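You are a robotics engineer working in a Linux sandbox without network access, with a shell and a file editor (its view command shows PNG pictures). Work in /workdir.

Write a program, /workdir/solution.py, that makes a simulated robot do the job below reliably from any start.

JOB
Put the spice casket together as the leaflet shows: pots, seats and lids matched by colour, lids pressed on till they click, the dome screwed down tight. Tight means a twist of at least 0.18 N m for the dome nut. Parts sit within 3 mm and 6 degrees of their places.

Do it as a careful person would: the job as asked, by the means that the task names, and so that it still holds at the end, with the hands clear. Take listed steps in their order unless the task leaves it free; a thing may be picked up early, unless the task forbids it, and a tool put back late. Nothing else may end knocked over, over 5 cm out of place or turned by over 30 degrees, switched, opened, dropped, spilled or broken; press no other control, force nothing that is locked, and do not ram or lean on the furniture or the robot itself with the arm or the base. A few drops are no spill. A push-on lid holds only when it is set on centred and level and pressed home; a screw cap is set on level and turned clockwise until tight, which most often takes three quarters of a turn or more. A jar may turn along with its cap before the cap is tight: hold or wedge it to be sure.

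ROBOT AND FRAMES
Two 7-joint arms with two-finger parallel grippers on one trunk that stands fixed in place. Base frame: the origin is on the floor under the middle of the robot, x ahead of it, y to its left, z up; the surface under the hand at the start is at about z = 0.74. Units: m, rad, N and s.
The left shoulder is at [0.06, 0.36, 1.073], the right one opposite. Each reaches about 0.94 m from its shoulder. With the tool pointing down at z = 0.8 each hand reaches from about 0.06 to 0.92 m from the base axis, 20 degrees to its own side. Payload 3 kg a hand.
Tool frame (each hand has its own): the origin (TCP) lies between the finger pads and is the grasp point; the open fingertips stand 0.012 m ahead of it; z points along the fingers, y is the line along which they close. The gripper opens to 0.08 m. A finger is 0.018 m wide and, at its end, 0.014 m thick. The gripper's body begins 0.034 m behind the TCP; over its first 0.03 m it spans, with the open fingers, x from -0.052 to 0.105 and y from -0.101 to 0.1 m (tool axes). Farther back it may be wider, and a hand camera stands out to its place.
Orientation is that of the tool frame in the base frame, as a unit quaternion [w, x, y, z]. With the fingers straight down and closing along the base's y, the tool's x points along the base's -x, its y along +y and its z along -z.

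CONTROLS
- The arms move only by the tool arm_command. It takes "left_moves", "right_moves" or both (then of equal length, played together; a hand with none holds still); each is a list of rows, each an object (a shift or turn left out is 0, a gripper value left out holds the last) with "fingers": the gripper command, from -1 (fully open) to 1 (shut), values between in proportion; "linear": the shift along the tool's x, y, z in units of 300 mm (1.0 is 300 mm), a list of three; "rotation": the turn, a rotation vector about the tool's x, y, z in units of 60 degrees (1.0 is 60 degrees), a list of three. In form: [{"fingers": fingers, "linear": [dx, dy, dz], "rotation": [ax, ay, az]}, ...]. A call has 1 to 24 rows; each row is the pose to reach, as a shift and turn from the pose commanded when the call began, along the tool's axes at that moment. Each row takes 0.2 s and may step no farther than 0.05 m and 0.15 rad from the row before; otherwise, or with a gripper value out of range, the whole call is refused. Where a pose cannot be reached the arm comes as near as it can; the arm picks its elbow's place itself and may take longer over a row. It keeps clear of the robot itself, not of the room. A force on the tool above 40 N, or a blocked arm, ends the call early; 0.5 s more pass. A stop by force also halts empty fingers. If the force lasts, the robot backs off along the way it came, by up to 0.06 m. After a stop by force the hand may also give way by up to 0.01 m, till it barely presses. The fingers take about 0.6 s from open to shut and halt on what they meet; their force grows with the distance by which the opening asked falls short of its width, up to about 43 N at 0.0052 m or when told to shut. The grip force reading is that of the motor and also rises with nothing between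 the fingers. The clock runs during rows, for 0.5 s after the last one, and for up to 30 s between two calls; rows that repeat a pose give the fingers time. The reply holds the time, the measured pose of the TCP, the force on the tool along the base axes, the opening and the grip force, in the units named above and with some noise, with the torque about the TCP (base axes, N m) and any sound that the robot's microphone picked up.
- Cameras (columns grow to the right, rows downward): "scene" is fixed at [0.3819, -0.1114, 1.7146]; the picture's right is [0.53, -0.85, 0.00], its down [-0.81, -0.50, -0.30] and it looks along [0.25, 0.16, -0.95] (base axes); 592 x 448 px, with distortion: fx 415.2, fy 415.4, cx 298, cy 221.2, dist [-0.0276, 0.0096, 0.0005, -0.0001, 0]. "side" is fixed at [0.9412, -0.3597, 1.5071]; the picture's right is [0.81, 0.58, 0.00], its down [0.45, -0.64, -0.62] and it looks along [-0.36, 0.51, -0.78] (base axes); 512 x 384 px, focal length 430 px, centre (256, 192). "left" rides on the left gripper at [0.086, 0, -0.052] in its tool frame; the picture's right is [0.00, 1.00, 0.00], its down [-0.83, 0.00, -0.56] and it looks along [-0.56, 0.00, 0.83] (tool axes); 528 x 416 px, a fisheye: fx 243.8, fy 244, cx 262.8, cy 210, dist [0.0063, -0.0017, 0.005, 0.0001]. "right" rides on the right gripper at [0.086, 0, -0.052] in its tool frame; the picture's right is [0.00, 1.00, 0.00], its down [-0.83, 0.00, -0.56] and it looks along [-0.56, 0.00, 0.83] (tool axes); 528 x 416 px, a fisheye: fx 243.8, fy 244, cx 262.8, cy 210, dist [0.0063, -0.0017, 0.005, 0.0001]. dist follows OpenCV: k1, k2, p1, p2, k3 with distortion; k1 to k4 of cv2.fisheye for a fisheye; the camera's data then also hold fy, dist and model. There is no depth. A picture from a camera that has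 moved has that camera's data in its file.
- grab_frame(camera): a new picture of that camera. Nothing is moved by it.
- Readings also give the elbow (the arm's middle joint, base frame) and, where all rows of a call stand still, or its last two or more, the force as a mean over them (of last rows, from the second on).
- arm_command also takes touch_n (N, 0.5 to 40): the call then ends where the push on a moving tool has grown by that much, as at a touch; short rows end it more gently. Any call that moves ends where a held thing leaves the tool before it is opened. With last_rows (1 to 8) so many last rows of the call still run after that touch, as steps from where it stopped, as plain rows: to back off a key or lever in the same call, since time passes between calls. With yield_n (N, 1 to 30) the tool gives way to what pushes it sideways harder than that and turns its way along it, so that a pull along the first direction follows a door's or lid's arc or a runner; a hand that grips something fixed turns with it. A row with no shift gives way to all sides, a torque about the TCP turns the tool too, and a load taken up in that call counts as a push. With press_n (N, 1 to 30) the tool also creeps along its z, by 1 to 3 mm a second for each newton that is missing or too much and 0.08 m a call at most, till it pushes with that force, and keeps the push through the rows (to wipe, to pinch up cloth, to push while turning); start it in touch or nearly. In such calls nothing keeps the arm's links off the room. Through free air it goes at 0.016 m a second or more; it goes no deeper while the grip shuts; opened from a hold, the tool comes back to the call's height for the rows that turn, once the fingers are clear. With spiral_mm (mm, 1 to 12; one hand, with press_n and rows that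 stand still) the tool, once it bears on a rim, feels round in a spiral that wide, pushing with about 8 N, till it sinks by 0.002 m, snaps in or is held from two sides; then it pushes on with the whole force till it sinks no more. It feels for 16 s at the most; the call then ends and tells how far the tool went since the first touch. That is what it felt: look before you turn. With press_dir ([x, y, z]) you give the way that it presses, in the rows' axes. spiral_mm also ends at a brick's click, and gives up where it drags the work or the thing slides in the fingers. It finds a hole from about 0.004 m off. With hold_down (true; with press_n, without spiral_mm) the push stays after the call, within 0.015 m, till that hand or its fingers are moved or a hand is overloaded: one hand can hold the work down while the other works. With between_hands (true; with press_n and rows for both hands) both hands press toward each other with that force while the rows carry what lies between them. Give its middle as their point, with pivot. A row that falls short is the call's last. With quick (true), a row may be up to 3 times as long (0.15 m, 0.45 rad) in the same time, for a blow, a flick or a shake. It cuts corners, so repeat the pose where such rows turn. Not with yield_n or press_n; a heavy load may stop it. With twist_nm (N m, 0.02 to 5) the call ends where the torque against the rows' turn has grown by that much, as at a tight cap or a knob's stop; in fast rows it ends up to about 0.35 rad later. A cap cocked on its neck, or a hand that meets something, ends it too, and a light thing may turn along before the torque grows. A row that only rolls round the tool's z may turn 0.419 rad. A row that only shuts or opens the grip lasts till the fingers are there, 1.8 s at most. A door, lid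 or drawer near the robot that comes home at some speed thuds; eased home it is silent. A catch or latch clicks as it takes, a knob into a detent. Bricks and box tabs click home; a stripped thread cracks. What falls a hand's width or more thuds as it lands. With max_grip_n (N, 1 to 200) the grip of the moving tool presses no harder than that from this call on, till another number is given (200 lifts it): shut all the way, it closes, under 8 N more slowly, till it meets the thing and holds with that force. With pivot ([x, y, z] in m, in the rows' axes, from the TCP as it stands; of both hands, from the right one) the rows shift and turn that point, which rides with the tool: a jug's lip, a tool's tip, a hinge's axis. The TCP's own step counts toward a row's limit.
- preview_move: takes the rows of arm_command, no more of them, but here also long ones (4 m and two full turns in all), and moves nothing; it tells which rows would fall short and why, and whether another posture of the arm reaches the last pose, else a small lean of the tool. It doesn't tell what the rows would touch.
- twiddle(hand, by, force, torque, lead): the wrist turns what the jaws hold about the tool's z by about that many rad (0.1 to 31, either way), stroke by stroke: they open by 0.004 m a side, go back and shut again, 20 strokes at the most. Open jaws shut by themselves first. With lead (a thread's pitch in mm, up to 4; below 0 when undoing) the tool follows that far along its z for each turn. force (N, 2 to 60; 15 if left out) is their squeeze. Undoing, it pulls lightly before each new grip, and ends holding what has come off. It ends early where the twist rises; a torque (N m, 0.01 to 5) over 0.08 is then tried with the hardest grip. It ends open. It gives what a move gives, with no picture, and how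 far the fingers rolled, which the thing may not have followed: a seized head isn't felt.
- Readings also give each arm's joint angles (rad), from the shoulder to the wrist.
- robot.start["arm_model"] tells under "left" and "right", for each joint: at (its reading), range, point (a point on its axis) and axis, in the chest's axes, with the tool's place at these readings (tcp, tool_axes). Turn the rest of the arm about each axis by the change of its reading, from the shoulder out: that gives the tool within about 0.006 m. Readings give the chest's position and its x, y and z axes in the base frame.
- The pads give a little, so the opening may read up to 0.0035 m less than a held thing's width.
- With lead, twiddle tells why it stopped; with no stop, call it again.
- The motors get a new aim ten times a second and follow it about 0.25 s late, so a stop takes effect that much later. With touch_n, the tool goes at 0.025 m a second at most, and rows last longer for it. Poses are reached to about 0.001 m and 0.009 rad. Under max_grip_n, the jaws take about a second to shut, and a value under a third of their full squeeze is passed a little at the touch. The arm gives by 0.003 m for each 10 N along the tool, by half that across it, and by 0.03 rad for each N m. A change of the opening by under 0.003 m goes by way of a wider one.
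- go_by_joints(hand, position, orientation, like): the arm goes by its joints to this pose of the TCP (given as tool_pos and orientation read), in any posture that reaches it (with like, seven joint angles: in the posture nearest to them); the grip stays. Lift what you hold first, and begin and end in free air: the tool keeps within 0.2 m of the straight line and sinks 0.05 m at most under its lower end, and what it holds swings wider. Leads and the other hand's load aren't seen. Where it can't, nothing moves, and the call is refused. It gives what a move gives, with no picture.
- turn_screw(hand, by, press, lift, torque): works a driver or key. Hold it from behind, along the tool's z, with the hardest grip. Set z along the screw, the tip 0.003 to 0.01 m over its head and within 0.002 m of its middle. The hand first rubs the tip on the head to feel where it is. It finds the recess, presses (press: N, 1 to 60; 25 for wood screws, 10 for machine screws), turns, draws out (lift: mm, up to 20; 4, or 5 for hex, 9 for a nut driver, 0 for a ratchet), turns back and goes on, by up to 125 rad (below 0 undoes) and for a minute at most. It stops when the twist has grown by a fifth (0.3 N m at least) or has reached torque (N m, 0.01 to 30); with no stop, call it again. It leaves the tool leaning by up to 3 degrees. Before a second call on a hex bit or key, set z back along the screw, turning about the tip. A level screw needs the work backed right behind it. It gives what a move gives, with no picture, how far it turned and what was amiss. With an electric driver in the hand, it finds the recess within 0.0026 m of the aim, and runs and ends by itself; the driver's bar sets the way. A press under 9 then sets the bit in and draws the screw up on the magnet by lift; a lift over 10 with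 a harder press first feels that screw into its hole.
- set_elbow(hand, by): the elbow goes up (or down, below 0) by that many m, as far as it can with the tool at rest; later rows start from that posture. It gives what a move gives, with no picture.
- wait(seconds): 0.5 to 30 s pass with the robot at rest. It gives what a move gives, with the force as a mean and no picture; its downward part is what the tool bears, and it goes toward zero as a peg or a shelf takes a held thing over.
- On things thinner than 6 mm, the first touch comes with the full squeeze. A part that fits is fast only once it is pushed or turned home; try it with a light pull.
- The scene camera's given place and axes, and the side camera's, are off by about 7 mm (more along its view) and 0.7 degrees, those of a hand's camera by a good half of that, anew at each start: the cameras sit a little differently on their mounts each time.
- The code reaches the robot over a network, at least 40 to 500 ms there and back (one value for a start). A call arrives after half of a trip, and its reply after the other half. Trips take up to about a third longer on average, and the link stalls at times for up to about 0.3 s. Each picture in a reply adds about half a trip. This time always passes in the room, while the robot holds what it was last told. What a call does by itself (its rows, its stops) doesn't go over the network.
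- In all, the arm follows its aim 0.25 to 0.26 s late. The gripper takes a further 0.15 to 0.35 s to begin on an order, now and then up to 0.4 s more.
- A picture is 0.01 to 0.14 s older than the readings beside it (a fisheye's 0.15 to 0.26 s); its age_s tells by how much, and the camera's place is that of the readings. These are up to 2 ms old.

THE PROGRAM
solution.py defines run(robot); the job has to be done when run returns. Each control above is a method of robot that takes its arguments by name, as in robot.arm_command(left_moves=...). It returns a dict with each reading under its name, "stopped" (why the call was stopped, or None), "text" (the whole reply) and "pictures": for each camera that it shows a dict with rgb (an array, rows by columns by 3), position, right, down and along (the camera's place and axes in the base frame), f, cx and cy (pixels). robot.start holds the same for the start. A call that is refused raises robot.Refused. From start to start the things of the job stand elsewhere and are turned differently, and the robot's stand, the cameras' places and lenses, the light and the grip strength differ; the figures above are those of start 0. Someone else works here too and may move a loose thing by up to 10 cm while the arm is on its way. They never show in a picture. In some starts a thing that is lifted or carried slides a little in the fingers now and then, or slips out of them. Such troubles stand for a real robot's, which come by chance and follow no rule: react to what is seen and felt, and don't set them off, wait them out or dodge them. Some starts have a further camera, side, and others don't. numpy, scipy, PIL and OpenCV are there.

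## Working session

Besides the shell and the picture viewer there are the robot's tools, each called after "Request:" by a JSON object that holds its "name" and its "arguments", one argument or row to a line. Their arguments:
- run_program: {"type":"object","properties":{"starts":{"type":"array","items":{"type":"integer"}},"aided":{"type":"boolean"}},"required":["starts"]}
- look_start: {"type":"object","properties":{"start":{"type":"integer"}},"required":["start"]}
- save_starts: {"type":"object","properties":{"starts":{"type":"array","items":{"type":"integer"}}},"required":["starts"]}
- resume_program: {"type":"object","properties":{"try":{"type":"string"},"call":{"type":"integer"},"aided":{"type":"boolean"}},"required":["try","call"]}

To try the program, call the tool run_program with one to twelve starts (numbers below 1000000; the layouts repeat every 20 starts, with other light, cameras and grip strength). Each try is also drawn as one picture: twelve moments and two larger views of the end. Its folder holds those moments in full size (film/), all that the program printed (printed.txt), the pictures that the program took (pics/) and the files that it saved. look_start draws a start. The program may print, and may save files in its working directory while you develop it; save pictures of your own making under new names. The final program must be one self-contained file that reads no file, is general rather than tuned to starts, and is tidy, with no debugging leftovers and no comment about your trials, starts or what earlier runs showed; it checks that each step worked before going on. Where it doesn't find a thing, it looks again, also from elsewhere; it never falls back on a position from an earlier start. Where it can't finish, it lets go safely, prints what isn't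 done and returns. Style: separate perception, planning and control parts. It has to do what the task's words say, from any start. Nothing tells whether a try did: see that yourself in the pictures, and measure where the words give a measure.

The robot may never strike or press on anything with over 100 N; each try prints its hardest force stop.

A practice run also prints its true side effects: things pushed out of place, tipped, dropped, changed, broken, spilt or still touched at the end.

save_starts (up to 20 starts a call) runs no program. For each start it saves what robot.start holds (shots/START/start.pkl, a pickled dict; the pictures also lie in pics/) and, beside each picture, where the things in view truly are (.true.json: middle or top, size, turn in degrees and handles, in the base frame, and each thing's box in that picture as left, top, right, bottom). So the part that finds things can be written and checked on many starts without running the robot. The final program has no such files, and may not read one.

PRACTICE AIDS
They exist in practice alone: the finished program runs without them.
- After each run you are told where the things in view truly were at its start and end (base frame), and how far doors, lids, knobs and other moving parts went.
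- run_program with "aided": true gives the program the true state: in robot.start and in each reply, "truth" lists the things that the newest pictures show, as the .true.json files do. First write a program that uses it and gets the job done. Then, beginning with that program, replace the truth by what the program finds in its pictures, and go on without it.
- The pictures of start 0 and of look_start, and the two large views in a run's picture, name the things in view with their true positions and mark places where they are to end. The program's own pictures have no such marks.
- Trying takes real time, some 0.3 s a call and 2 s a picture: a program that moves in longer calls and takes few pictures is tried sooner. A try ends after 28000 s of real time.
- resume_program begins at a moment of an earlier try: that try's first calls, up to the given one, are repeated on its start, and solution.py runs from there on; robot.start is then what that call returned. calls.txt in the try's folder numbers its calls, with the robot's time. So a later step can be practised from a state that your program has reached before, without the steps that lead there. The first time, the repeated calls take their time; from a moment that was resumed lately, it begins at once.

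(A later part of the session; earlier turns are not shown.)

View /workdir/v/a.png

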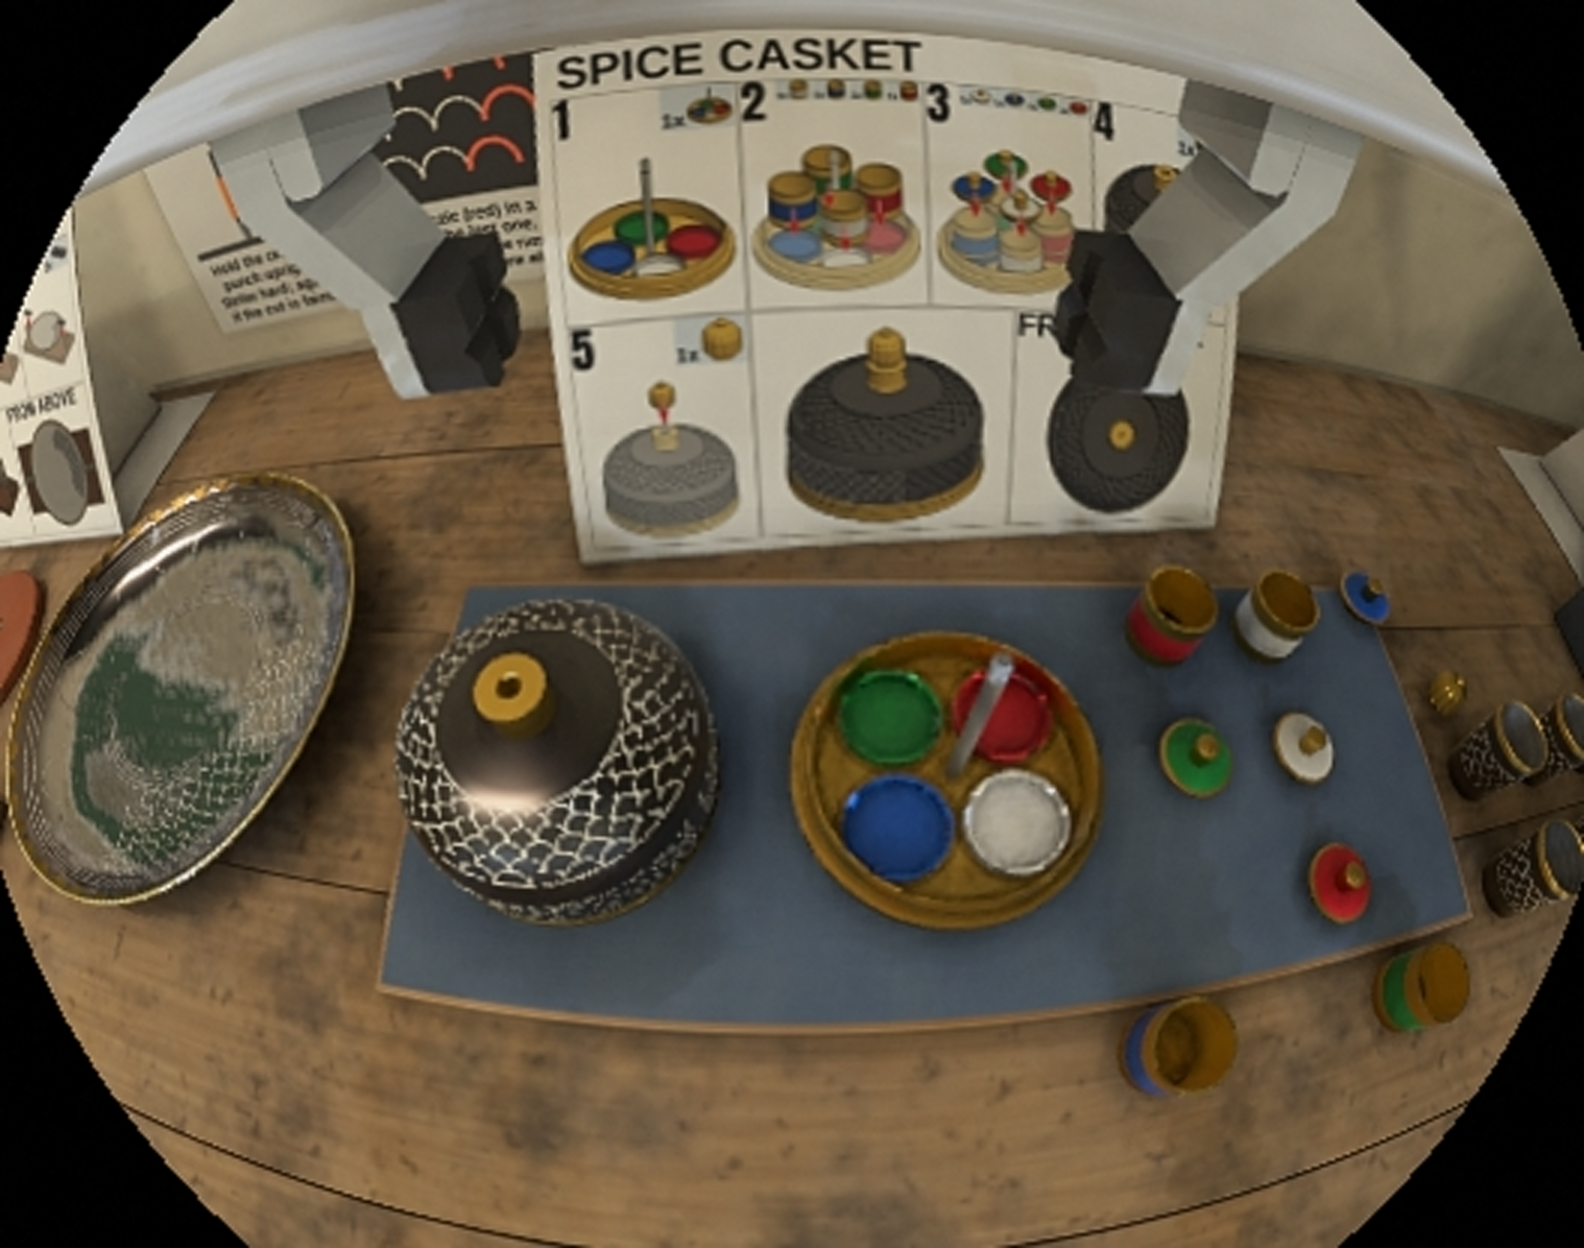

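View /workdir/v/m_scene_0.png

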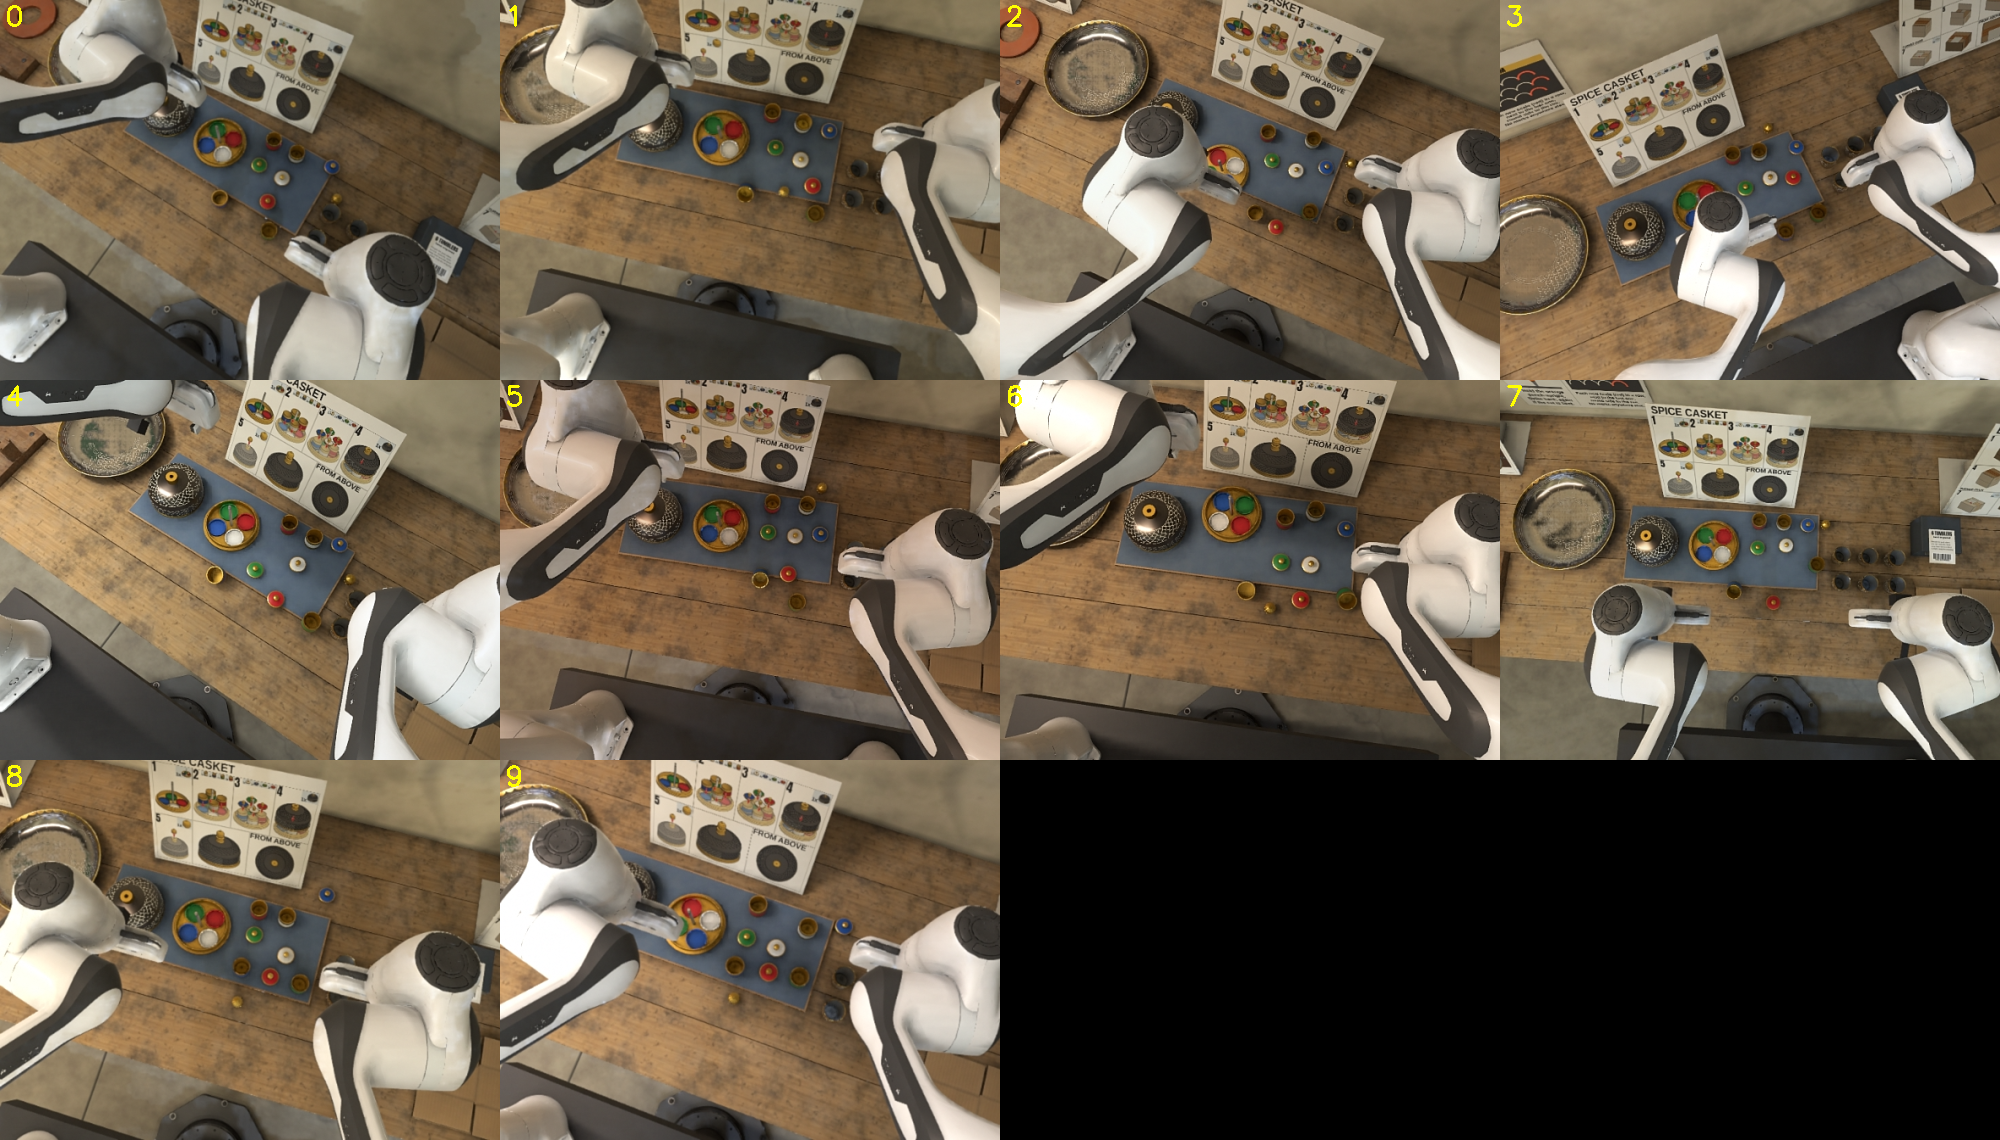

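View /workdir/v/m_scene_10.png

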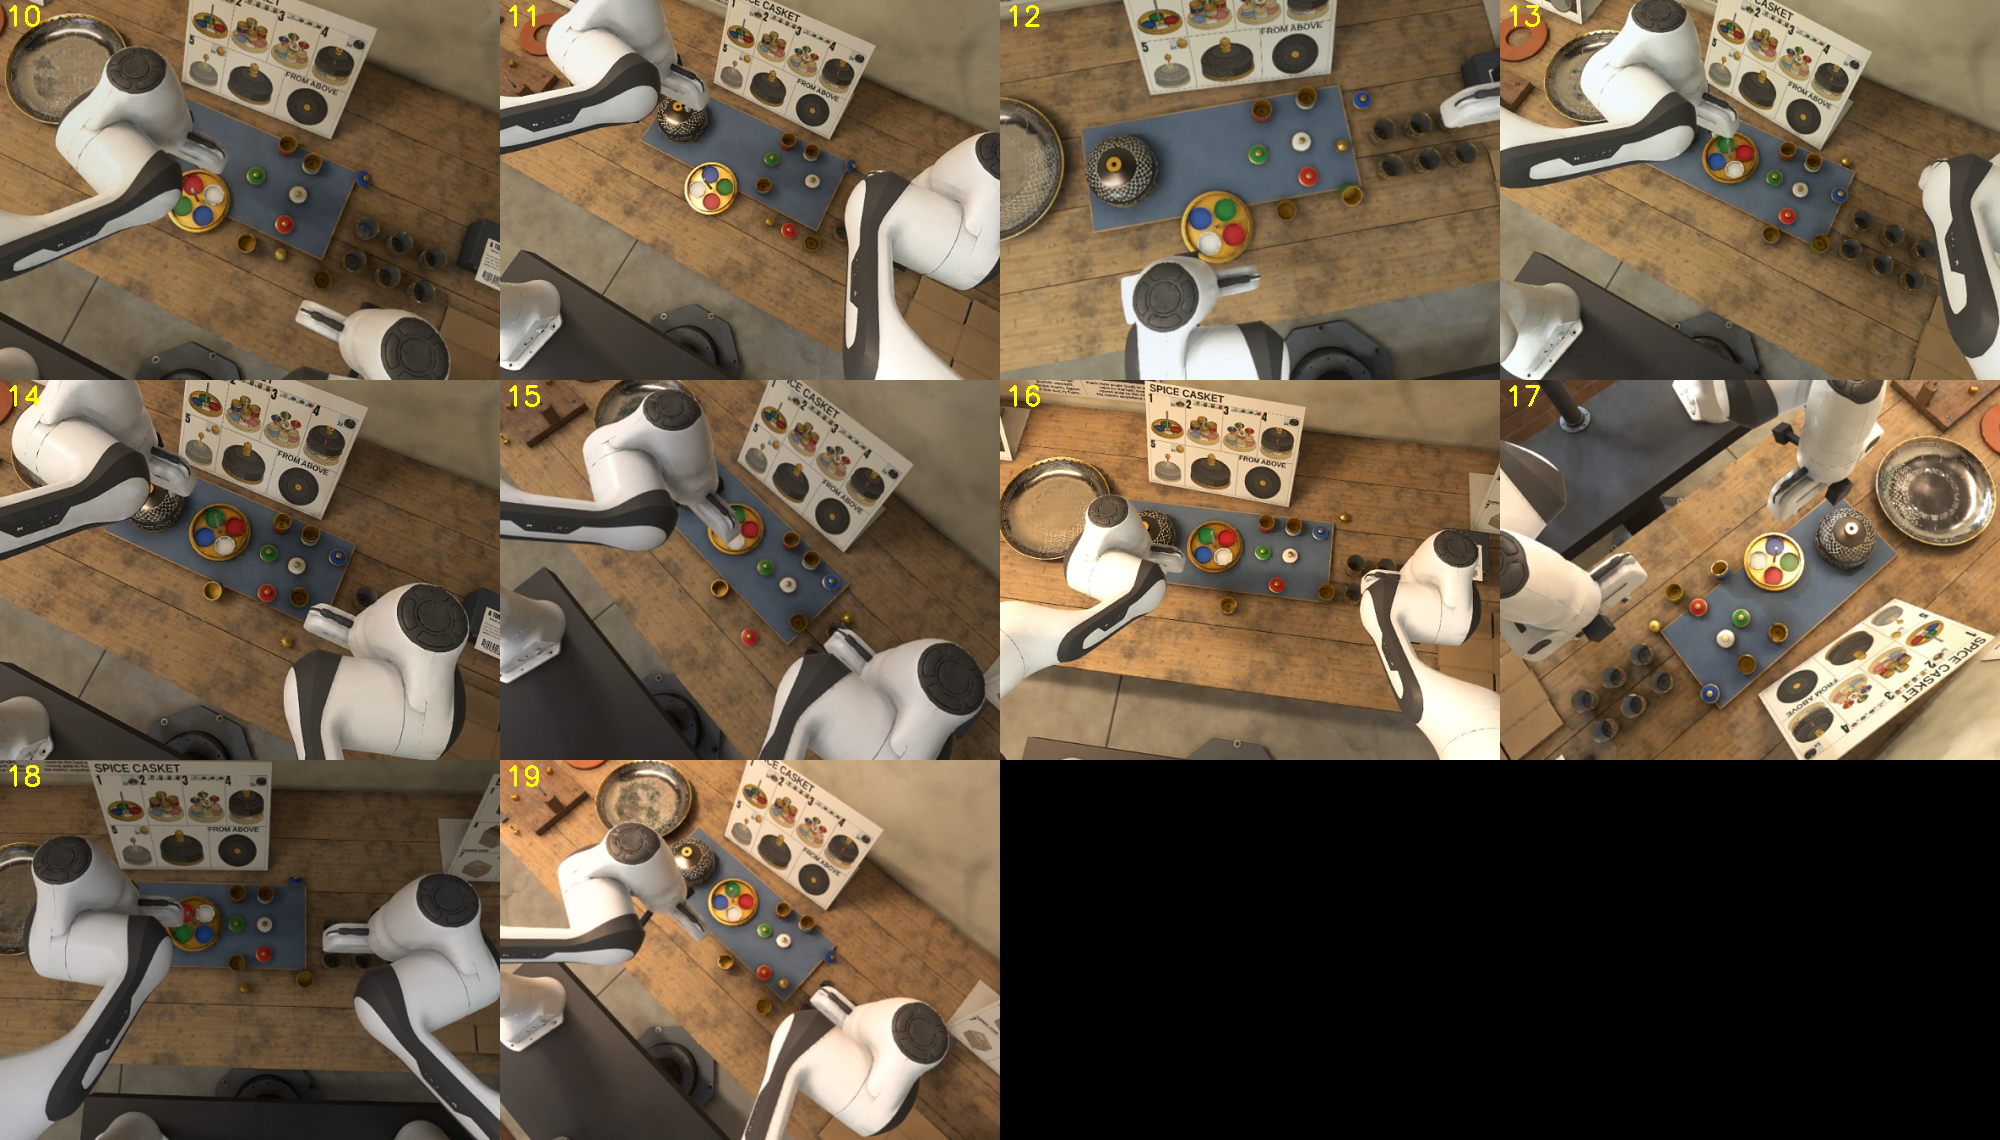

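```bash
cd /workdir; cat > tab.py <<'E'
import json,glob,pickle
def truth(s):
    T={}
    for f in glob.glob(f'shots/{s}/pics/*.true.json'):
        for t in json.load(open(f))['things']:
            T[(t['name'],tuple(t['centre']))]=t
    return list(T.values())
if __name__=='__main__':
  names=['casket dish','engraved dome','dome nut','blue work board','casket leaflet']+[f'{c} spice pot' for c in ['red','green','blue','white']]+[f'{c} pot lid' for c in ['red','green','blue','white']]
  for grp in (names[:5],names[5:9],names[9:]):
    print(grp)
    for s in range(20):
        T=truth(s); line=f'{s:2d} '
        for n in grp:
            t=[t for t in T if t['name']==n]
            if not t: line+=' '*30; continue
            t=t[0]; line+='| %.3f %6.3f %.3f %4d t%d '%(t['centre'][0],t['centre'][1],t['foot_top_z'][0],t['yaw'],t['tilt'])
        print(line)
  for s in range(20):
    st=pickle.load(open(f'shots/{s}/start.pkl','rb'))
    print(s,st['left_tool_pos'],st['right_tool_pos'],st['chest position'],{k:(v['rgb'].shape[:2],v['f'],v.get('model')) for k,v in st['pictures'].items() if k in('left',)}, list(st['pictures']), sorted(set(t['name'] for t in truth(s))-set(names)))
E
python3 tab.py
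```

```text
['casket dish', 'engraved dome', 'dome nut', 'blue work board', 'casket leaflet']
 0 | 0.682  0.192 0.752  -90 t0 | 0.683  0.379 0.752  -90 t0 | 0.713 -0.180 0.740  -70 t0 | 0.682  0.167 0.740  -90 t0 | 0.935  0.194 0.740  -85 t0 
 1 | 0.618  0.094 0.752  -89 t0 | 0.616  0.281 0.752  -89 t0 | 0.509 -0.105 0.752  -18 t0                                                             
 2 | 0.586  0.242 0.752   -3 t0 | 0.670  0.442 0.752  -90 t0 | 0.756 -0.097 0.740  -71 t0                                                             
 3 | 0.620  0.055 0.752  -90 t0 | 0.620  0.242 0.752  -90 t0 | 0.769 -0.215 0.740   85 t0                                                             
 4 | 0.620  0.105 0.752  -90 t0 | 0.620  0.292 0.752  -90 t0 | 0.661 -0.242 0.740  -79 t0                                                             
 5 | 0.621  0.143 0.752  -89 t0 | 0.617  0.330 0.752  -89 t0 | 0.786 -0.124 0.740 -115 t0                                                             
 6 | 0.671  0.055 0.752  178 t0 | 0.620  0.242 0.752  -90 t0 | 0.443 -0.072 0.740  -29 t0                                                             
 7 | 0.720  0.255 0.752  -90 t0 | 0.720  0.442 0.752  -90 t0 | 0.808 -0.089 0.740   -6 t0                                                             
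 8 | 0.717  0.150 0.752  -91 t0 | 0.719  0.337 0.752  -91 t0 | 0.551  0.004 0.740 -160 t0                                                             
 9 | 0.617  0.197 0.752  -15 t0 | 0.629  0.386 0.752  -90 t0 | 0.480  0.043 0.740  173 t0                                                             
10 | 0.605  0.157 0.752    0 t0 | 0.720  0.342 0.752  -90 t0 | 0.573 -0.075 0.740  -38 t0 | 0.720  0.130 0.740  -90 t0                               
11 | 0.565  0.105 0.738  167 t6 | 0.720  0.292 0.752  -90 t0 | 0.564 -0.091 0.740   99 t0                                                             
12 | 0.561  0.260 0.739 -171 t6 | 0.720  0.442 0.752  -90 t0 | 0.693 -0.042 0.752   64 t0                                                             
13 | 0.620  0.155 0.752  -90 t0 | 0.620  0.342 0.752  -90 t0 | 0.754 -0.133 0.740  -95 t0                                                             
14 | 0.670  0.155 0.752  -90 t0 | 0.670  0.342 0.752  -90 t0 | 0.492 -0.107 0.740 -109 t0                                                             
15 | 0.620  0.205 0.752  -90 t0 | 0.620  0.392 0.752  -90 t0 | 0.663 -0.179 0.740   74 t0                                                             
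16 | 0.720  0.105 0.752  -90 t0 | 0.720  0.292 0.752  -90 t0 | 0.858 -0.245 0.740 -164 t0                                                             
17 | 0.546  0.163 0.752  -88 t0 | 0.620  0.342 0.752  -90 t0 | 0.483 -0.172 0.740  -60 t0 | 0.620  0.130 0.740  -90 t0                               
18 | 0.618  0.235 0.752   -1 t0 | 0.620  0.442 0.752  -90 t0 | 0.448  0.093 0.740 -178 t0                                                             
19 | 0.670  0.155 0.752  -90 t0 | 0.670  0.342 0.752  -90 t0 | 0.588 -0.131 0.752   53 t0                                                             
['red spice pot', 'green spice pot', 'blue spice pot', 'white spice pot']
 0 | 0.762  0.057 0.752  -90 t0 | 0.533 -0.064 0.740  -45 t0 | 0.538  0.097 0.740 -157 t0 | 0.762 -0.019 0.752  -90 t0 
 1 | 0.711 -0.029 0.752   73 t0 | 0.469 -0.197 0.740  146 t0 | 0.485 -0.005 0.737  159 t27 | 0.700 -0.117 0.752  -89 t0 
 2 | 0.737  0.162 0.752  140 t0 | 0.570 -0.034 0.752 -113 t0 | 0.508  0.105 0.740  139 t0 | 0.770  0.033 0.752 -147 t0 
 3 | 0.720 -0.083 0.752   13 t0 | 0.474 -0.236 0.740  104 t0 | 0.461 -0.131 0.740  -96 t0 | 0.700 -0.156 0.752  -90 t0 
 4 | 0.700 -0.030 0.752  -90 t0 | 0.502 -0.212 0.752   15 t0 | 0.477  0.055 0.739  -96 t18 | 0.700 -0.106 0.752  -90 t0 
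 5 | 0.704  0.010 0.752  -89 t0 | 0.444 -0.100 0.740  151 t0 | 0.493  0.007 0.736   31 t32 | 0.716 -0.087 0.752   76 t0 
 6 | 0.669 -0.082 0.752   88 t0 | 0.489 -0.251 0.735  -53 t32 | 0.478 -0.009 0.737  -29 t18 | 0.700 -0.156 0.752  -90 t0 
 7 | 0.800  0.120 0.752  -90 t0 | 0.675 -0.060 0.752   14 t0 | 0.586  0.184 0.739  174 t26 | 0.800  0.044 0.752  -90 t0 
 8 | 0.795  0.014 0.752  -91 t0 | 0.633 -0.136 0.752  -91 t0 | 0.635  0.016 0.752  -91 t0 | 0.794 -0.062 0.752  -91 t0 
 9 | 0.707  0.063 0.752  -90 t0 | 0.573 -0.085 0.752  -62 t0 | 0.547  0.064 0.752  -90 t0 | 0.694 -0.068 0.752   85 t0 
10 | 0.818  0.017 0.752 -138 t0 | 0.558 -0.185 0.740  -85 t0 | 0.560  0.007 0.740   20 t0 | 0.800 -0.056 0.752  -90 t0 
11 | 0.800 -0.030 0.752  -90 t0 | 0.561 -0.220 0.740  104 t0 | 0.640 -0.030 0.752  -90 t0 | 0.800 -0.106 0.752  -90 t0 
12 | 0.800  0.120 0.752  -90 t0 | 0.586 -0.036 0.736  116 t26 | 0.573  0.108 0.740  -25 t0 | 0.812  0.017 0.752  -91 t0 
13 | 0.700  0.020 0.752  -90 t0 | 0.507 -0.160 0.752   19 t0 | 0.474 -0.040 0.740  -58 t0 | 0.700 -0.056 0.752  -90 t0 
14 | 0.750  0.020 0.752  -90 t0 | 0.594 -0.092 0.752  -27 t0 | 0.528  0.099 0.738 -108 t19 | 0.750 -0.056 0.752  -90 t0 
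15 | 0.700  0.070 0.752  -90 t0 | 0.556 -0.099 0.752   26 t0 | 0.472  0.104 0.740  149 t0 | 0.700 -0.006 0.752  -90 t0 
16 | 0.800 -0.030 0.752  -90 t0 | 0.621 -0.210 0.752    0 t0 | 0.555  0.042 0.740  -45 t0 | 0.800 -0.106 0.752  -90 t0 
17 | 0.692  0.049 0.752 -156 t0 | 0.450 -0.083 0.740  101 t0 | 0.484  0.041 0.737   68 t23 | 0.700 -0.056 0.752  -90 t0 
18 | 0.700  0.120 0.752  -90 t0 | 0.477 -0.063 0.737 -118 t18 | 0.510  0.115 0.752  -85 t0 | 0.700  0.044 0.752  -90 t0 
19 | 0.750  0.020 0.752  -90 t0 | 0.498 -0.132 0.740  -20 t0 | 0.517  0.037 0.740 -142 t0 | 0.769 -0.060 0.752  164 t0 
['red pot lid', 'green pot lid', 'blue pot lid', 'white pot lid']
 0 | 0.602 -0.019 0.752  -90 t0 | 0.682  0.057 0.752  -90 t0 | 0.787 -0.124 0.752   96 t0 | 0.682 -0.019 0.752  -90 t0 
 1 | 0.541 -0.177 0.752   93 t0 | 0.622 -0.057 0.752  172 t0 | 0.701 -0.193 0.752  -89 t0 | 0.604 -0.132 0.752 -166 t0 
 2 | 0.497  0.035 0.740  178 t0 | 0.670  0.120 0.752  -90 t0 | 0.713 -0.033 0.752  -88 t0 | 0.670  0.044 0.752  -90 t0 
 3 | 0.596 -0.216 0.752   89 t0 | 0.620 -0.080 0.752  -90 t0 | 0.677 -0.264 0.752   -4 t0 | 0.620 -0.156 0.752  -90 t0 
 4 | 0.508 -0.107 0.752   18 t0 | 0.546 -0.020 0.752 -109 t0 | 0.730 -0.172 0.752   30 t0 | 0.620 -0.106 0.752  -90 t0 
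 5 | 0.517 -0.066 0.752 -179 t0 | 0.624  0.008 0.752  -89 t0 | 0.644 -0.137 0.752   58 t0 | 0.626 -0.068 0.752  -89 t0 
 6 | 0.475 -0.144 0.740  -99 t0 | 0.560 -0.085 0.752  178 t0 | 0.669 -0.240 0.752 -149 t0 | 0.563 -0.159 0.752  162 t0 
 7 | 0.556  0.063 0.740   43 t0 | 0.720  0.120 0.752  -90 t0 | 0.800 -0.032 0.752  -90 t0 | 0.732  0.032 0.752 -155 t0 
 8 | 0.634 -0.060 0.752  -91 t0 | 0.731  0.009 0.752  100 t0 | 0.895 -0.151 0.740   31 t0 | 0.699 -0.085 0.752 -173 t0 
 9 | 0.565 -0.014 0.752    3 t0 | 0.627  0.064 0.752  -90 t0 | 0.740 -0.153 0.740 -162 t0 | 0.627 -0.012 0.752  -90 t0 
10 | 0.640 -0.056 0.752  -90 t0 | 0.720  0.056 0.752  176 t0 | 0.827 -0.185 0.735  121 t24 | 0.720 -0.056 0.752  -90 t0 
11 | 0.568 -0.150 0.740  173 t0 | 0.734 -0.010 0.752  -17 t0 | 0.825 -0.229 0.735  -76 t34 | 0.727 -0.146 0.752  -78 t0 
12 | 0.640  0.044 0.752  -90 t0 | 0.708  0.144 0.752   47 t0 | 0.795 -0.114 0.740   94 t0 | 0.720  0.044 0.752  -90 t0 
13 | 0.540 -0.056 0.752  -90 t0 | 0.620  0.020 0.752  -90 t0 | 0.654 -0.155 0.752  -40 t0 | 0.620 -0.056 0.752  -90 t0 
14 | 0.577 -0.018 0.752 -171 t0 | 0.670  0.020 0.752  -90 t0 | 0.733 -0.139 0.752  -13 t0 | 0.670 -0.056 0.752  -90 t0 
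15 | 0.446 -0.038 0.740   82 t0 | 0.603  0.066 0.752 -150 t0 | 0.700 -0.082 0.752  -90 t0 | 0.612 -0.010 0.752   20 t0 
16 | 0.631 -0.079 0.752  -59 t0 | 0.720 -0.030 0.752  -90 t0 | 0.800 -0.182 0.752  -90 t0 | 0.720 -0.106 0.752  -90 t0 
17 | 0.516 -0.060 0.752    2 t0 | 0.605  0.005 0.752  -78 t0 | 0.696 -0.164 0.752 -107 t0 | 0.620 -0.056 0.752  -90 t0 
18 | 0.540  0.044 0.752  -90 t0 | 0.620  0.120 0.752  -90 t0 | 0.751 -0.040 0.733  -56 t32 | 0.620  0.044 0.752  -90 t0 
19 | 0.573 -0.067 0.752  -40 t0 | 0.670  0.020 0.752  -90 t0 | 0.746 -0.181 0.734  -20 t32 | 0.686 -0.044 0.752  164 t0 
0 [0.6366, 0.268, 1.0331] [0.4676, -0.2254, 1.0783] [-0.0, 0.0, 1.0731] {'left': ((416, 528), 243.8, 'fisheye')} ['scene', 'right', 'left', 'side'] ['tumbler']
1 [0.6489, 0.2334, 1.0088] [0.5966, -0.3258, 1.0331] [-0.0, 0.0, 1.0731] {'left': ((416, 528), 243.8, 'fisheye')} ['scene', 'right', 'left', 'side'] ['tumbler']
2 [0.4816, 0.2299, 1.0781] [0.6271, -0.1548, 1.0495] [0.0002, -0.0, 1.073] {'left': ((416, 528), 243.8, 'fisheye')} ['scene', 'right', 'left', 'side'] ['tumbler']
3 [0.4079, 0.0465, 1.0658] [0.4345, -0.322, 1.0876] [0.0, -0.0002, 1.0729] {'left': ((416, 528), 243.8, 'fisheye')} ['scene', 'right', 'left', 'side'] ['tumbler']
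4 [0.6287, 0.2238, 1.0938] [0.4973, -0.3719, 1.0505] [-0.0001, -0.0, 1.0731] {'left': ((416, 528), 243.8, 'fisheye')} ['scene', 'right', 'left', 'side'] ['tumbler']
5 [0.6008, 0.2772, 1.0794] [0.4852, -0.2342, 1.0442] [0.0001, 0.0, 1.073] {'left': ((416, 528), 243.8, 'fisheye')} ['scene', 'right', 'left', 'side'] ['tumbler']
6 [0.6338, 0.1861, 1.1002] [0.4968, -0.2967, 0.9962] [0.0002, -0.0001, 1.073] {'left': ((416, 528), 243.8, 'fisheye')} ['scene', 'right', 'left', 'side'] ['tumbler']
7 [0.504, 0.3121, 1.0181] [0.5175, -0.1791, 1.0138] [-0.0001, -0.0001, 1.073] {'left': ((416, 528), 243.8, 'fisheye')} ['scene', 'right', 'left', 'side'] ['tumbler']
8 [0.5642, 0.2238, 1.0365] [0.59, -0.246, 1.0628] [0.0, -0.0, 1.073] {'left': ((416, 528), 243.8, 'fisheye')} ['scene', 'right', 'left', 'side'] ['tumbler']
9 [0.5146, 0.238, 1.0393] [0.5871, -0.2402, 1.0054] [-0.0, -0.0001, 1.0729] {'left': ((416, 528), 243.8, 'fisheye')} ['scene', 'right', 'left', 'side'] ['tumbler']
10 [0.6243, 0.1717, 1.0351] [0.4637, -0.2346, 1.0332] [0.0001, 0.0001, 1.0729] {'left': ((416, 528), 243.8, 'fisheye')} ['scene', 'right', 'left', 'side'] ['tumbler']
11 [0.6216, 0.1933, 1.0941] [0.6067, -0.3311, 1.0917] [0.0, -0.0001, 1.0729] {'left': ((416, 528), 243.8, 'fisheye')} ['scene', 'right', 'left', 'side'] ['tumbler']
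12 [0.455, 0.2959, 0.9927] [0.6285, -0.2005, 1.0936] [0.0001, 0.0, 1.0728] {'left': ((416, 528), 243.8, 'fisheye')} ['scene', 'right', 'left', 'side'] ['tumbler']
13 [0.5446, 0.18, 1.0581] [0.604, -0.3474, 1.0704] [0.0001, -0.0001, 1.0731] {'left': ((416, 528), 243.8, 'fisheye')} ['scene', 'right', 'left', 'side'] ['shipping label', 'tumbler']
14 [0.6096, 0.2451, 1.0484] [0.4942, -0.2135, 1.0283] [-0.0, 0.0001, 1.0731] {'left': ((416, 528), 243.8, 'fisheye')} ['scene', 'right', 'left', 'side'] ['tumbler']
15 [0.5105, 0.1664, 1.0576] [0.5057, -0.2709, 1.0582] [0.0001, -0.0001, 1.073] {'left': ((416, 528), 243.8, 'fisheye')} ['scene', 'right', 'left', 'side'] ['tumbler']
16 [0.5617, 0.2254, 0.9912] [0.5456, -0.3456, 1.0418] [-0.0001, 0.0, 1.073] {'left': ((416, 528), 243.8, 'fisheye')} ['scene', 'right', 'left', 'side'] ['tumbler']
17 [0.5623, 0.2208, 1.0998] [0.4984, -0.1931, 1.0936] [-0.0, 0.0001, 1.0731] {'left': ((416, 528), 243.8, 'fisheye')} ['scene', 'right', 'left', 'side'] ['tumbler']
18 [0.5378, 0.2962, 1.0661] [0.499, -0.1502, 1.0681] [-0.0001, 0.0001, 1.073] {'left': ((416, 528), 243.8, 'fisheye')} ['scene', 'right', 'left', 'side'] ['tumbler']
19 [0.4958, 0.1402, 1.0429] [0.5567, -0.2939, 1.0638] [-0.0, 0.0001, 1.0732] {'left': ((416, 528), 243.8, 'fisheye')} ['scene', 'right', 'left', 'side'] ['tumbler']
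```

```bash
cd /workdir; mkdir -p dev; cat > dev/base.py <<'E'
import numpy as np, time, pickle, json
from scipy.spatial.transform import Rotation as Rot
def qmat(q): return Rot.from_quat([q[1],q[2],q[3],q[0]]).as_matrix()
def unit(v): v=np.asarray(v,float); return v/np.linalg.norm(v)
def down(yaw=0.,tilt=0.,tiltdir=0.):
    R=Rot.from_euler('z',yaw).as_matrix()@np.diag([-1.,1,-1])
    ax=np.array([-np.sin(tiltdir),np.cos(tiltdir),0])
    return Rot.from_rotvec(ax*tilt).as_matrix()@R
class Arm:
    def __init__(s,robot,side):
        s.r=robot; s.side=side; s.last=robot.start
        s.p=np.array(robot.start[side+'_tool_pos']); s.R=qmat(robot.start[side+'_orientation']); s.f=-1.
    def meas(s): return np.array(s.last[s.side+'_tool_pos']),qmat(s.last[s.side+'_orientation'])
    def rows(s,poses,f=None):
        out=[]
        for p,R in poses:
            out.append({'fingers':float(s.f if f is None else f),'linear':(s.R.T@(p-s.p)/0.3).tolist(),'rotation':(Rot.from_matrix(s.R.T@R).as_rotvec()/(np.pi/3)).tolist()})
        return out
    def send(s,poses,f=None,show=True,**kw):
        if f is not None: s.f=f
        t=time.time()
        r=s.r.arm_command(**{s.side+'_moves':s.rows(poses)},**kw); s.last=r
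        s.p,s.R=poses[-1]
        p,R=s.meas()
        if show: print(s.side,'t',r['clock'],'p',p,'err',np.round((p-s.p)*1000,1),'rot',np.round(Rot.from_matrix(R@s.R.T).as_rotvec(),3),'F',r[s.side+'_force'],'T',r[s.side+'_ft_torque'],'w',r[s.side+'_width'],r[s.side+'_grasp_force'],'stop',r['stopped'],list(r.get('pictures',{})),'|',r['text'].split('clock')[0][:400])
        if r['stopped']: s.p,s.R=p,R
        return r
    def move(s,p,R=None,f=None,step=0.04,rstep=0.13,hold=0,**kw):
        p=np.array(p,float); R=s.R if R is None else R
        rv=Rot.from_matrix(s.R.T@R).as_rotvec(); n=int(max(1,np.ceil(np.linalg.norm(p-s.p)/step),np.ceil(np.linalg.norm(rv)/rstep)))
        poses=[(s.p+(p-s.p)*k/n,s.R@Rot.from_rotvec(rv*k/n).as_matrix()) for k in range(1,n+1)]+[(p,R)]*hold
        for i in range(0,len(poses),24):
            r=s.send(poses[i:i+24],f,**kw)
            if r['stopped']: break
        return r
    def look(s,cam,target,yaw):
        a=unit(np.array(target)-np.array(cam))
    def snap(s,cam=None):
        r=s.r.grab_frame(camera=cam or s.side); return r
def T(r,name):
    tr=r['truth']
    if isinstance(tr,dict): tr=tr.get('things',tr)
    return [t for t in tr if t['name']==name][0]
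E
cat > dev/e1.py <<'E'
def run(robot):
    print(type(robot.start['truth']), str(robot.start['truth'])[:600])
    L=Arm(robot,'left'); R=Arm(robot,'right')
    r=L.move([0.66,0.192,0.93],down()); print(r['text']); print(r.keys())
    r=L.snap(); print(r['text']); print(r.keys())
    L.move([0.72,0.192,0.90],down()); L.snap()
    L.move([0.60,0.192,0.90],down(0,-0.4,0)); L.snap()
    L.move([0.56,0.192,0.82],down(0,-0.7,0)); L.snap()
    L.move([0.56,0.379,0.84],down(0,-0.7,0)); L.snap()
    L.move([0.60,0.379,0.92],down()); 
    L.move([0.70,0.379,0.90],down()); L.snap()
    L.move([0.70,0.20,1.0],down())
    L.move([0.70,0.20,0.98],down(0,-0.7,0)); L.snap()
    L.move([0.6,0.35,1.0],down())
    R.move([0.60,-0.02,0.95],down())
    R.move([0.60,-0.02,0.82],down()); R.snap()
    R.move([0.713,-0.18,0.90],down());
    R.move([0.713,-0.18,0.80],down()); R.snap()
    R.move([0.713,-0.18,0.90],down());
    R.move([0.45,-0.0,0.90],down(0,-0.7,0));
    R.move([0.45,-0.0,0.79],down(0,-0.7,0)); R.snap()
    R.move([0.5,-0.15,1.0],down())
    # look at the other hand
    L.move([0.55,0.15,1.0],down(0.))
    R.move([0.55,-0.10,1.02],down(np.pi/2,-0.9,np.pi/2)); R.snap(); R.snap('side'); R.snap('scene')
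E
cat dev/base.py dev/e1.py > solution.py
```

```text
(no output)
```

Request:
{"name": "run_program", "arguments": {
  "starts": [0],
  "aided": true
}}

```text
start 0: the program ran to its end; ended at 46 s after 33 calls; force stops 0; side effects: none; picture: runs/002_start0/film.png
truly, at the start (base frame, m): casket dish middle [0.682, 0.192, 0.807], turned -90.0 degrees; red spice pot middle [0.762, 0.057, 0.771], turned -90.0 degrees; green spice pot middle [0.533, -0.064, 0.759], turned -45.0 degrees; blue spice pot middle [0.538, 0.097, 0.759], turned -157.0 degrees; white spice pot middle [0.762, -0.019, 0.771], turned -90.0 degrees; engraved dome middle [0.683, 0.379, 0.796], turned -90.0 degrees; red pot lid middle [0.602, -0.019, 0.763], turned -90.0 degrees; green pot lid middle [0.682, 0.057, 0.763], turned -90.0 degrees; blue pot lid middle [0.787, -0.124, 0.763], turned 96.0 degrees; white pot lid middle [0.682, -0.019, 0.763], turned -90.0 degrees; dome nut middle [0.713, -0.18, 0.755], turned -70.0 degrees; blue work board middle [0.682, 0.167, 0.746], turned -90.0 degrees; tumbler middle [0.575, -0.263, 0.769], turned -90.0 degrees; tumbler middle [0.575, -0.182, 0.769], turned -90.0 degrees; tumbler middle [0.575, -0.344, 0.769], turned -90.0 degrees; casket leaflet middle [0.935, 0.194, 0.873], turned -85.0 degrees
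truly, at the end (base frame, m): casket dish middle [0.639, 0.157, 0.807], turned -89.0 degrees; red spice pot middle [0.762, 0.057, 0.771], turned -90.0 degrees; green spice pot middle [0.533, -0.064, 0.759], turned -45.0 degrees; blue spice pot middle [0.538, 0.097, 0.759], turned -157.0 degrees; white spice pot middle [0.762, -0.019, 0.771], turned -90.0 degrees; engraved dome middle [0.683, 0.379, 0.796], turned -90.0 degrees; red pot lid middle [0.602, -0.019, 0.763], turned -90.0 degrees; green pot lid middle [0.682, 0.057, 0.763], turned -90.0 degrees; blue pot lid middle [0.787, -0.124, 0.763], turned 96.0 degrees; white pot lid middle [0.682, -0.019, 0.763], turned -90.0 degrees; dome nut middle [0.713, -0.18, 0.755], turned -70.0 degrees; tumbler middle [0.575, -0.182, 0.769], turned -90.0 degrees; tumbler middle [0.656, -0.182, 0.769], turned -90.0 degrees; tumbler middle [0.575, -0.263, 0.769], turned -90.0 degrees; tumbler middle [0.656, -0.263, 0.769], turned -90.0 degrees; blue work board middle [0.682, 0.167, 0.746], turned -90.0 degrees
[0.5607 0.21   0.8247] err [   0.7 -169.   -15.3] rot [0.005 0.002 0.004] F [-0.2, -0.1, 0.1] T [0.04, 0.01, 0.02] w 0.0799 0.1 stop None [] | 
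left t 11.1 p [0.6014 0.2111 0.9035] err [   1.4 -167.9  -16.5] rot [0.002 0.006 0.   ] F [0.1, -0.9, -0.5] T [0.01, 0.0, 0.02] w 0.0799 0.2 stop None [] | 
left t 12.4 p [0.7035 0.2113 0.8815] err [   3.5 -167.7  -18.5] rot [ 0.004  0.008 -0.   ] F [0.4, 0.5, -0.1] T [0.03, -0.03, -0.02] w 0.0799 0.1 stop None [] | 
left t 15.4 p [0.6996 0.0321 0.9795] err [  -0.4 -167.9  -20.5] rot [0.002 0.004 0.002] F [-0.6, 1.0, 0.6] T [0.01, 0.03, -0.03] w 0.0799 0.0 stop None [] | 
left t 17.5 p [0.7012 0.0304 0.9617] err [   1.2 -169.6  -18.3] rot [0.003 0.006 0.003] F [0.1, 0.3, 0.1] T [0.01, -0.05, 0.0] w 0.0799 0.1 stop None [] | 
left t 20.6 p [0.604  0.1811 0.9827] err [   4.  -168.9  -17.3] rot [-0.002  0.004  0.006] F [0.3, -0.2, 0.6] T [0.0, 0.0, 0.0] w 0.0799 0.0 stop None [] | 
right t 22.7 p [ 0.5975 -0.0212  0.9499] err [-2.5 -1.2 -0.1] rot [ 0.008 -0.002  0.006] F [-2.1, -3.6, 1.9] T [0.53, -0.1, 0.15] w 0.0801 0.0 stop None [] | 
right t 24.2 p [ 0.5968 -0.0187  0.8204] err [-3.2  1.3  0.4] rot [0. 0. 0.] F [-0.2, 0.6, -0.2] T [-0.01, -0.06, -0.01] w 0.0801 0.1 stop None [] | 
right t 26.5 p [ 0.7101 -0.179   0.901 ] err [-2.9  1.   1. ] rot [0.002 0.002 0.002] F [-0.3, 0.1, 0.5] T [-0.02, -0.02, 0.01] w 0.0801 0.1 stop None [] | 
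right t 28.0 p [ 0.7134 -0.1797  0.8003] err [0.4 0.3 0.3] rot [0.    0.    0.002] F [-1.0, -0.1, 0.9] T [0.01, 0.0, 0.03] w 0.0801 0.0 stop None [] | 
right t 29.7 p [ 0.7134 -0.1804  0.9014] err [ 0.4 -0.4  1.4] rot [0. 0. 0.] F [-0.3, -0.4, -0.6] T [-0.02, 0.0, 0.01] w 0.0801 0.1 stop None [] | 
right t 33.6 p [ 0.4506 -0.0044  0.9004] err [ 0.6 -4.4  0.4] rot [-0.003 -0.002 -0.003] F [-0.6, -0.5, -0.2] T [0.02, -0.02, 0.02] w 0.0801 0.0 stop None [] | 
right t 35.7 p [ 0.4465 -0.0012  0.7888] err [-3.5 -1.2 -1.2] rot [-0.002 -0.002 -0.001] F [1.0, 0.2, -0.6] T [0.0, -0.01, 0.02] w 0.0801 0.0 stop None [] | 
right t 39.0 p [ 0.4982 -0.1508  1.0001] err [-1.8 -0.8  0.1] rot [-0.004  0.    -0.002] F [0.0, -0.5, -0.3] T [0.01, 0.0, 0.01] w 0.0801 0.0 stop None [] | 
left t 40.9 p [ 0.5534 -0.0219  0.9789] err [   3.4 -171.9  -21.1] rot [0.004 0.002 0.   ] F [-0.5, 0.6, 0.9] T [0.02, 0.02, -0.02] w 0.0799 0.0 stop None [] | 
right t 44.4 p [ 0.5501 -0.105   1.0177] err [ 0.1 -5.  -2.3] rot [ 0.042  0.001 -0.009] F [-3.3, -17.4, -8.0] T [1.26, -0.07, -0.2] w 0.0801 0.0 stop None [] |
```

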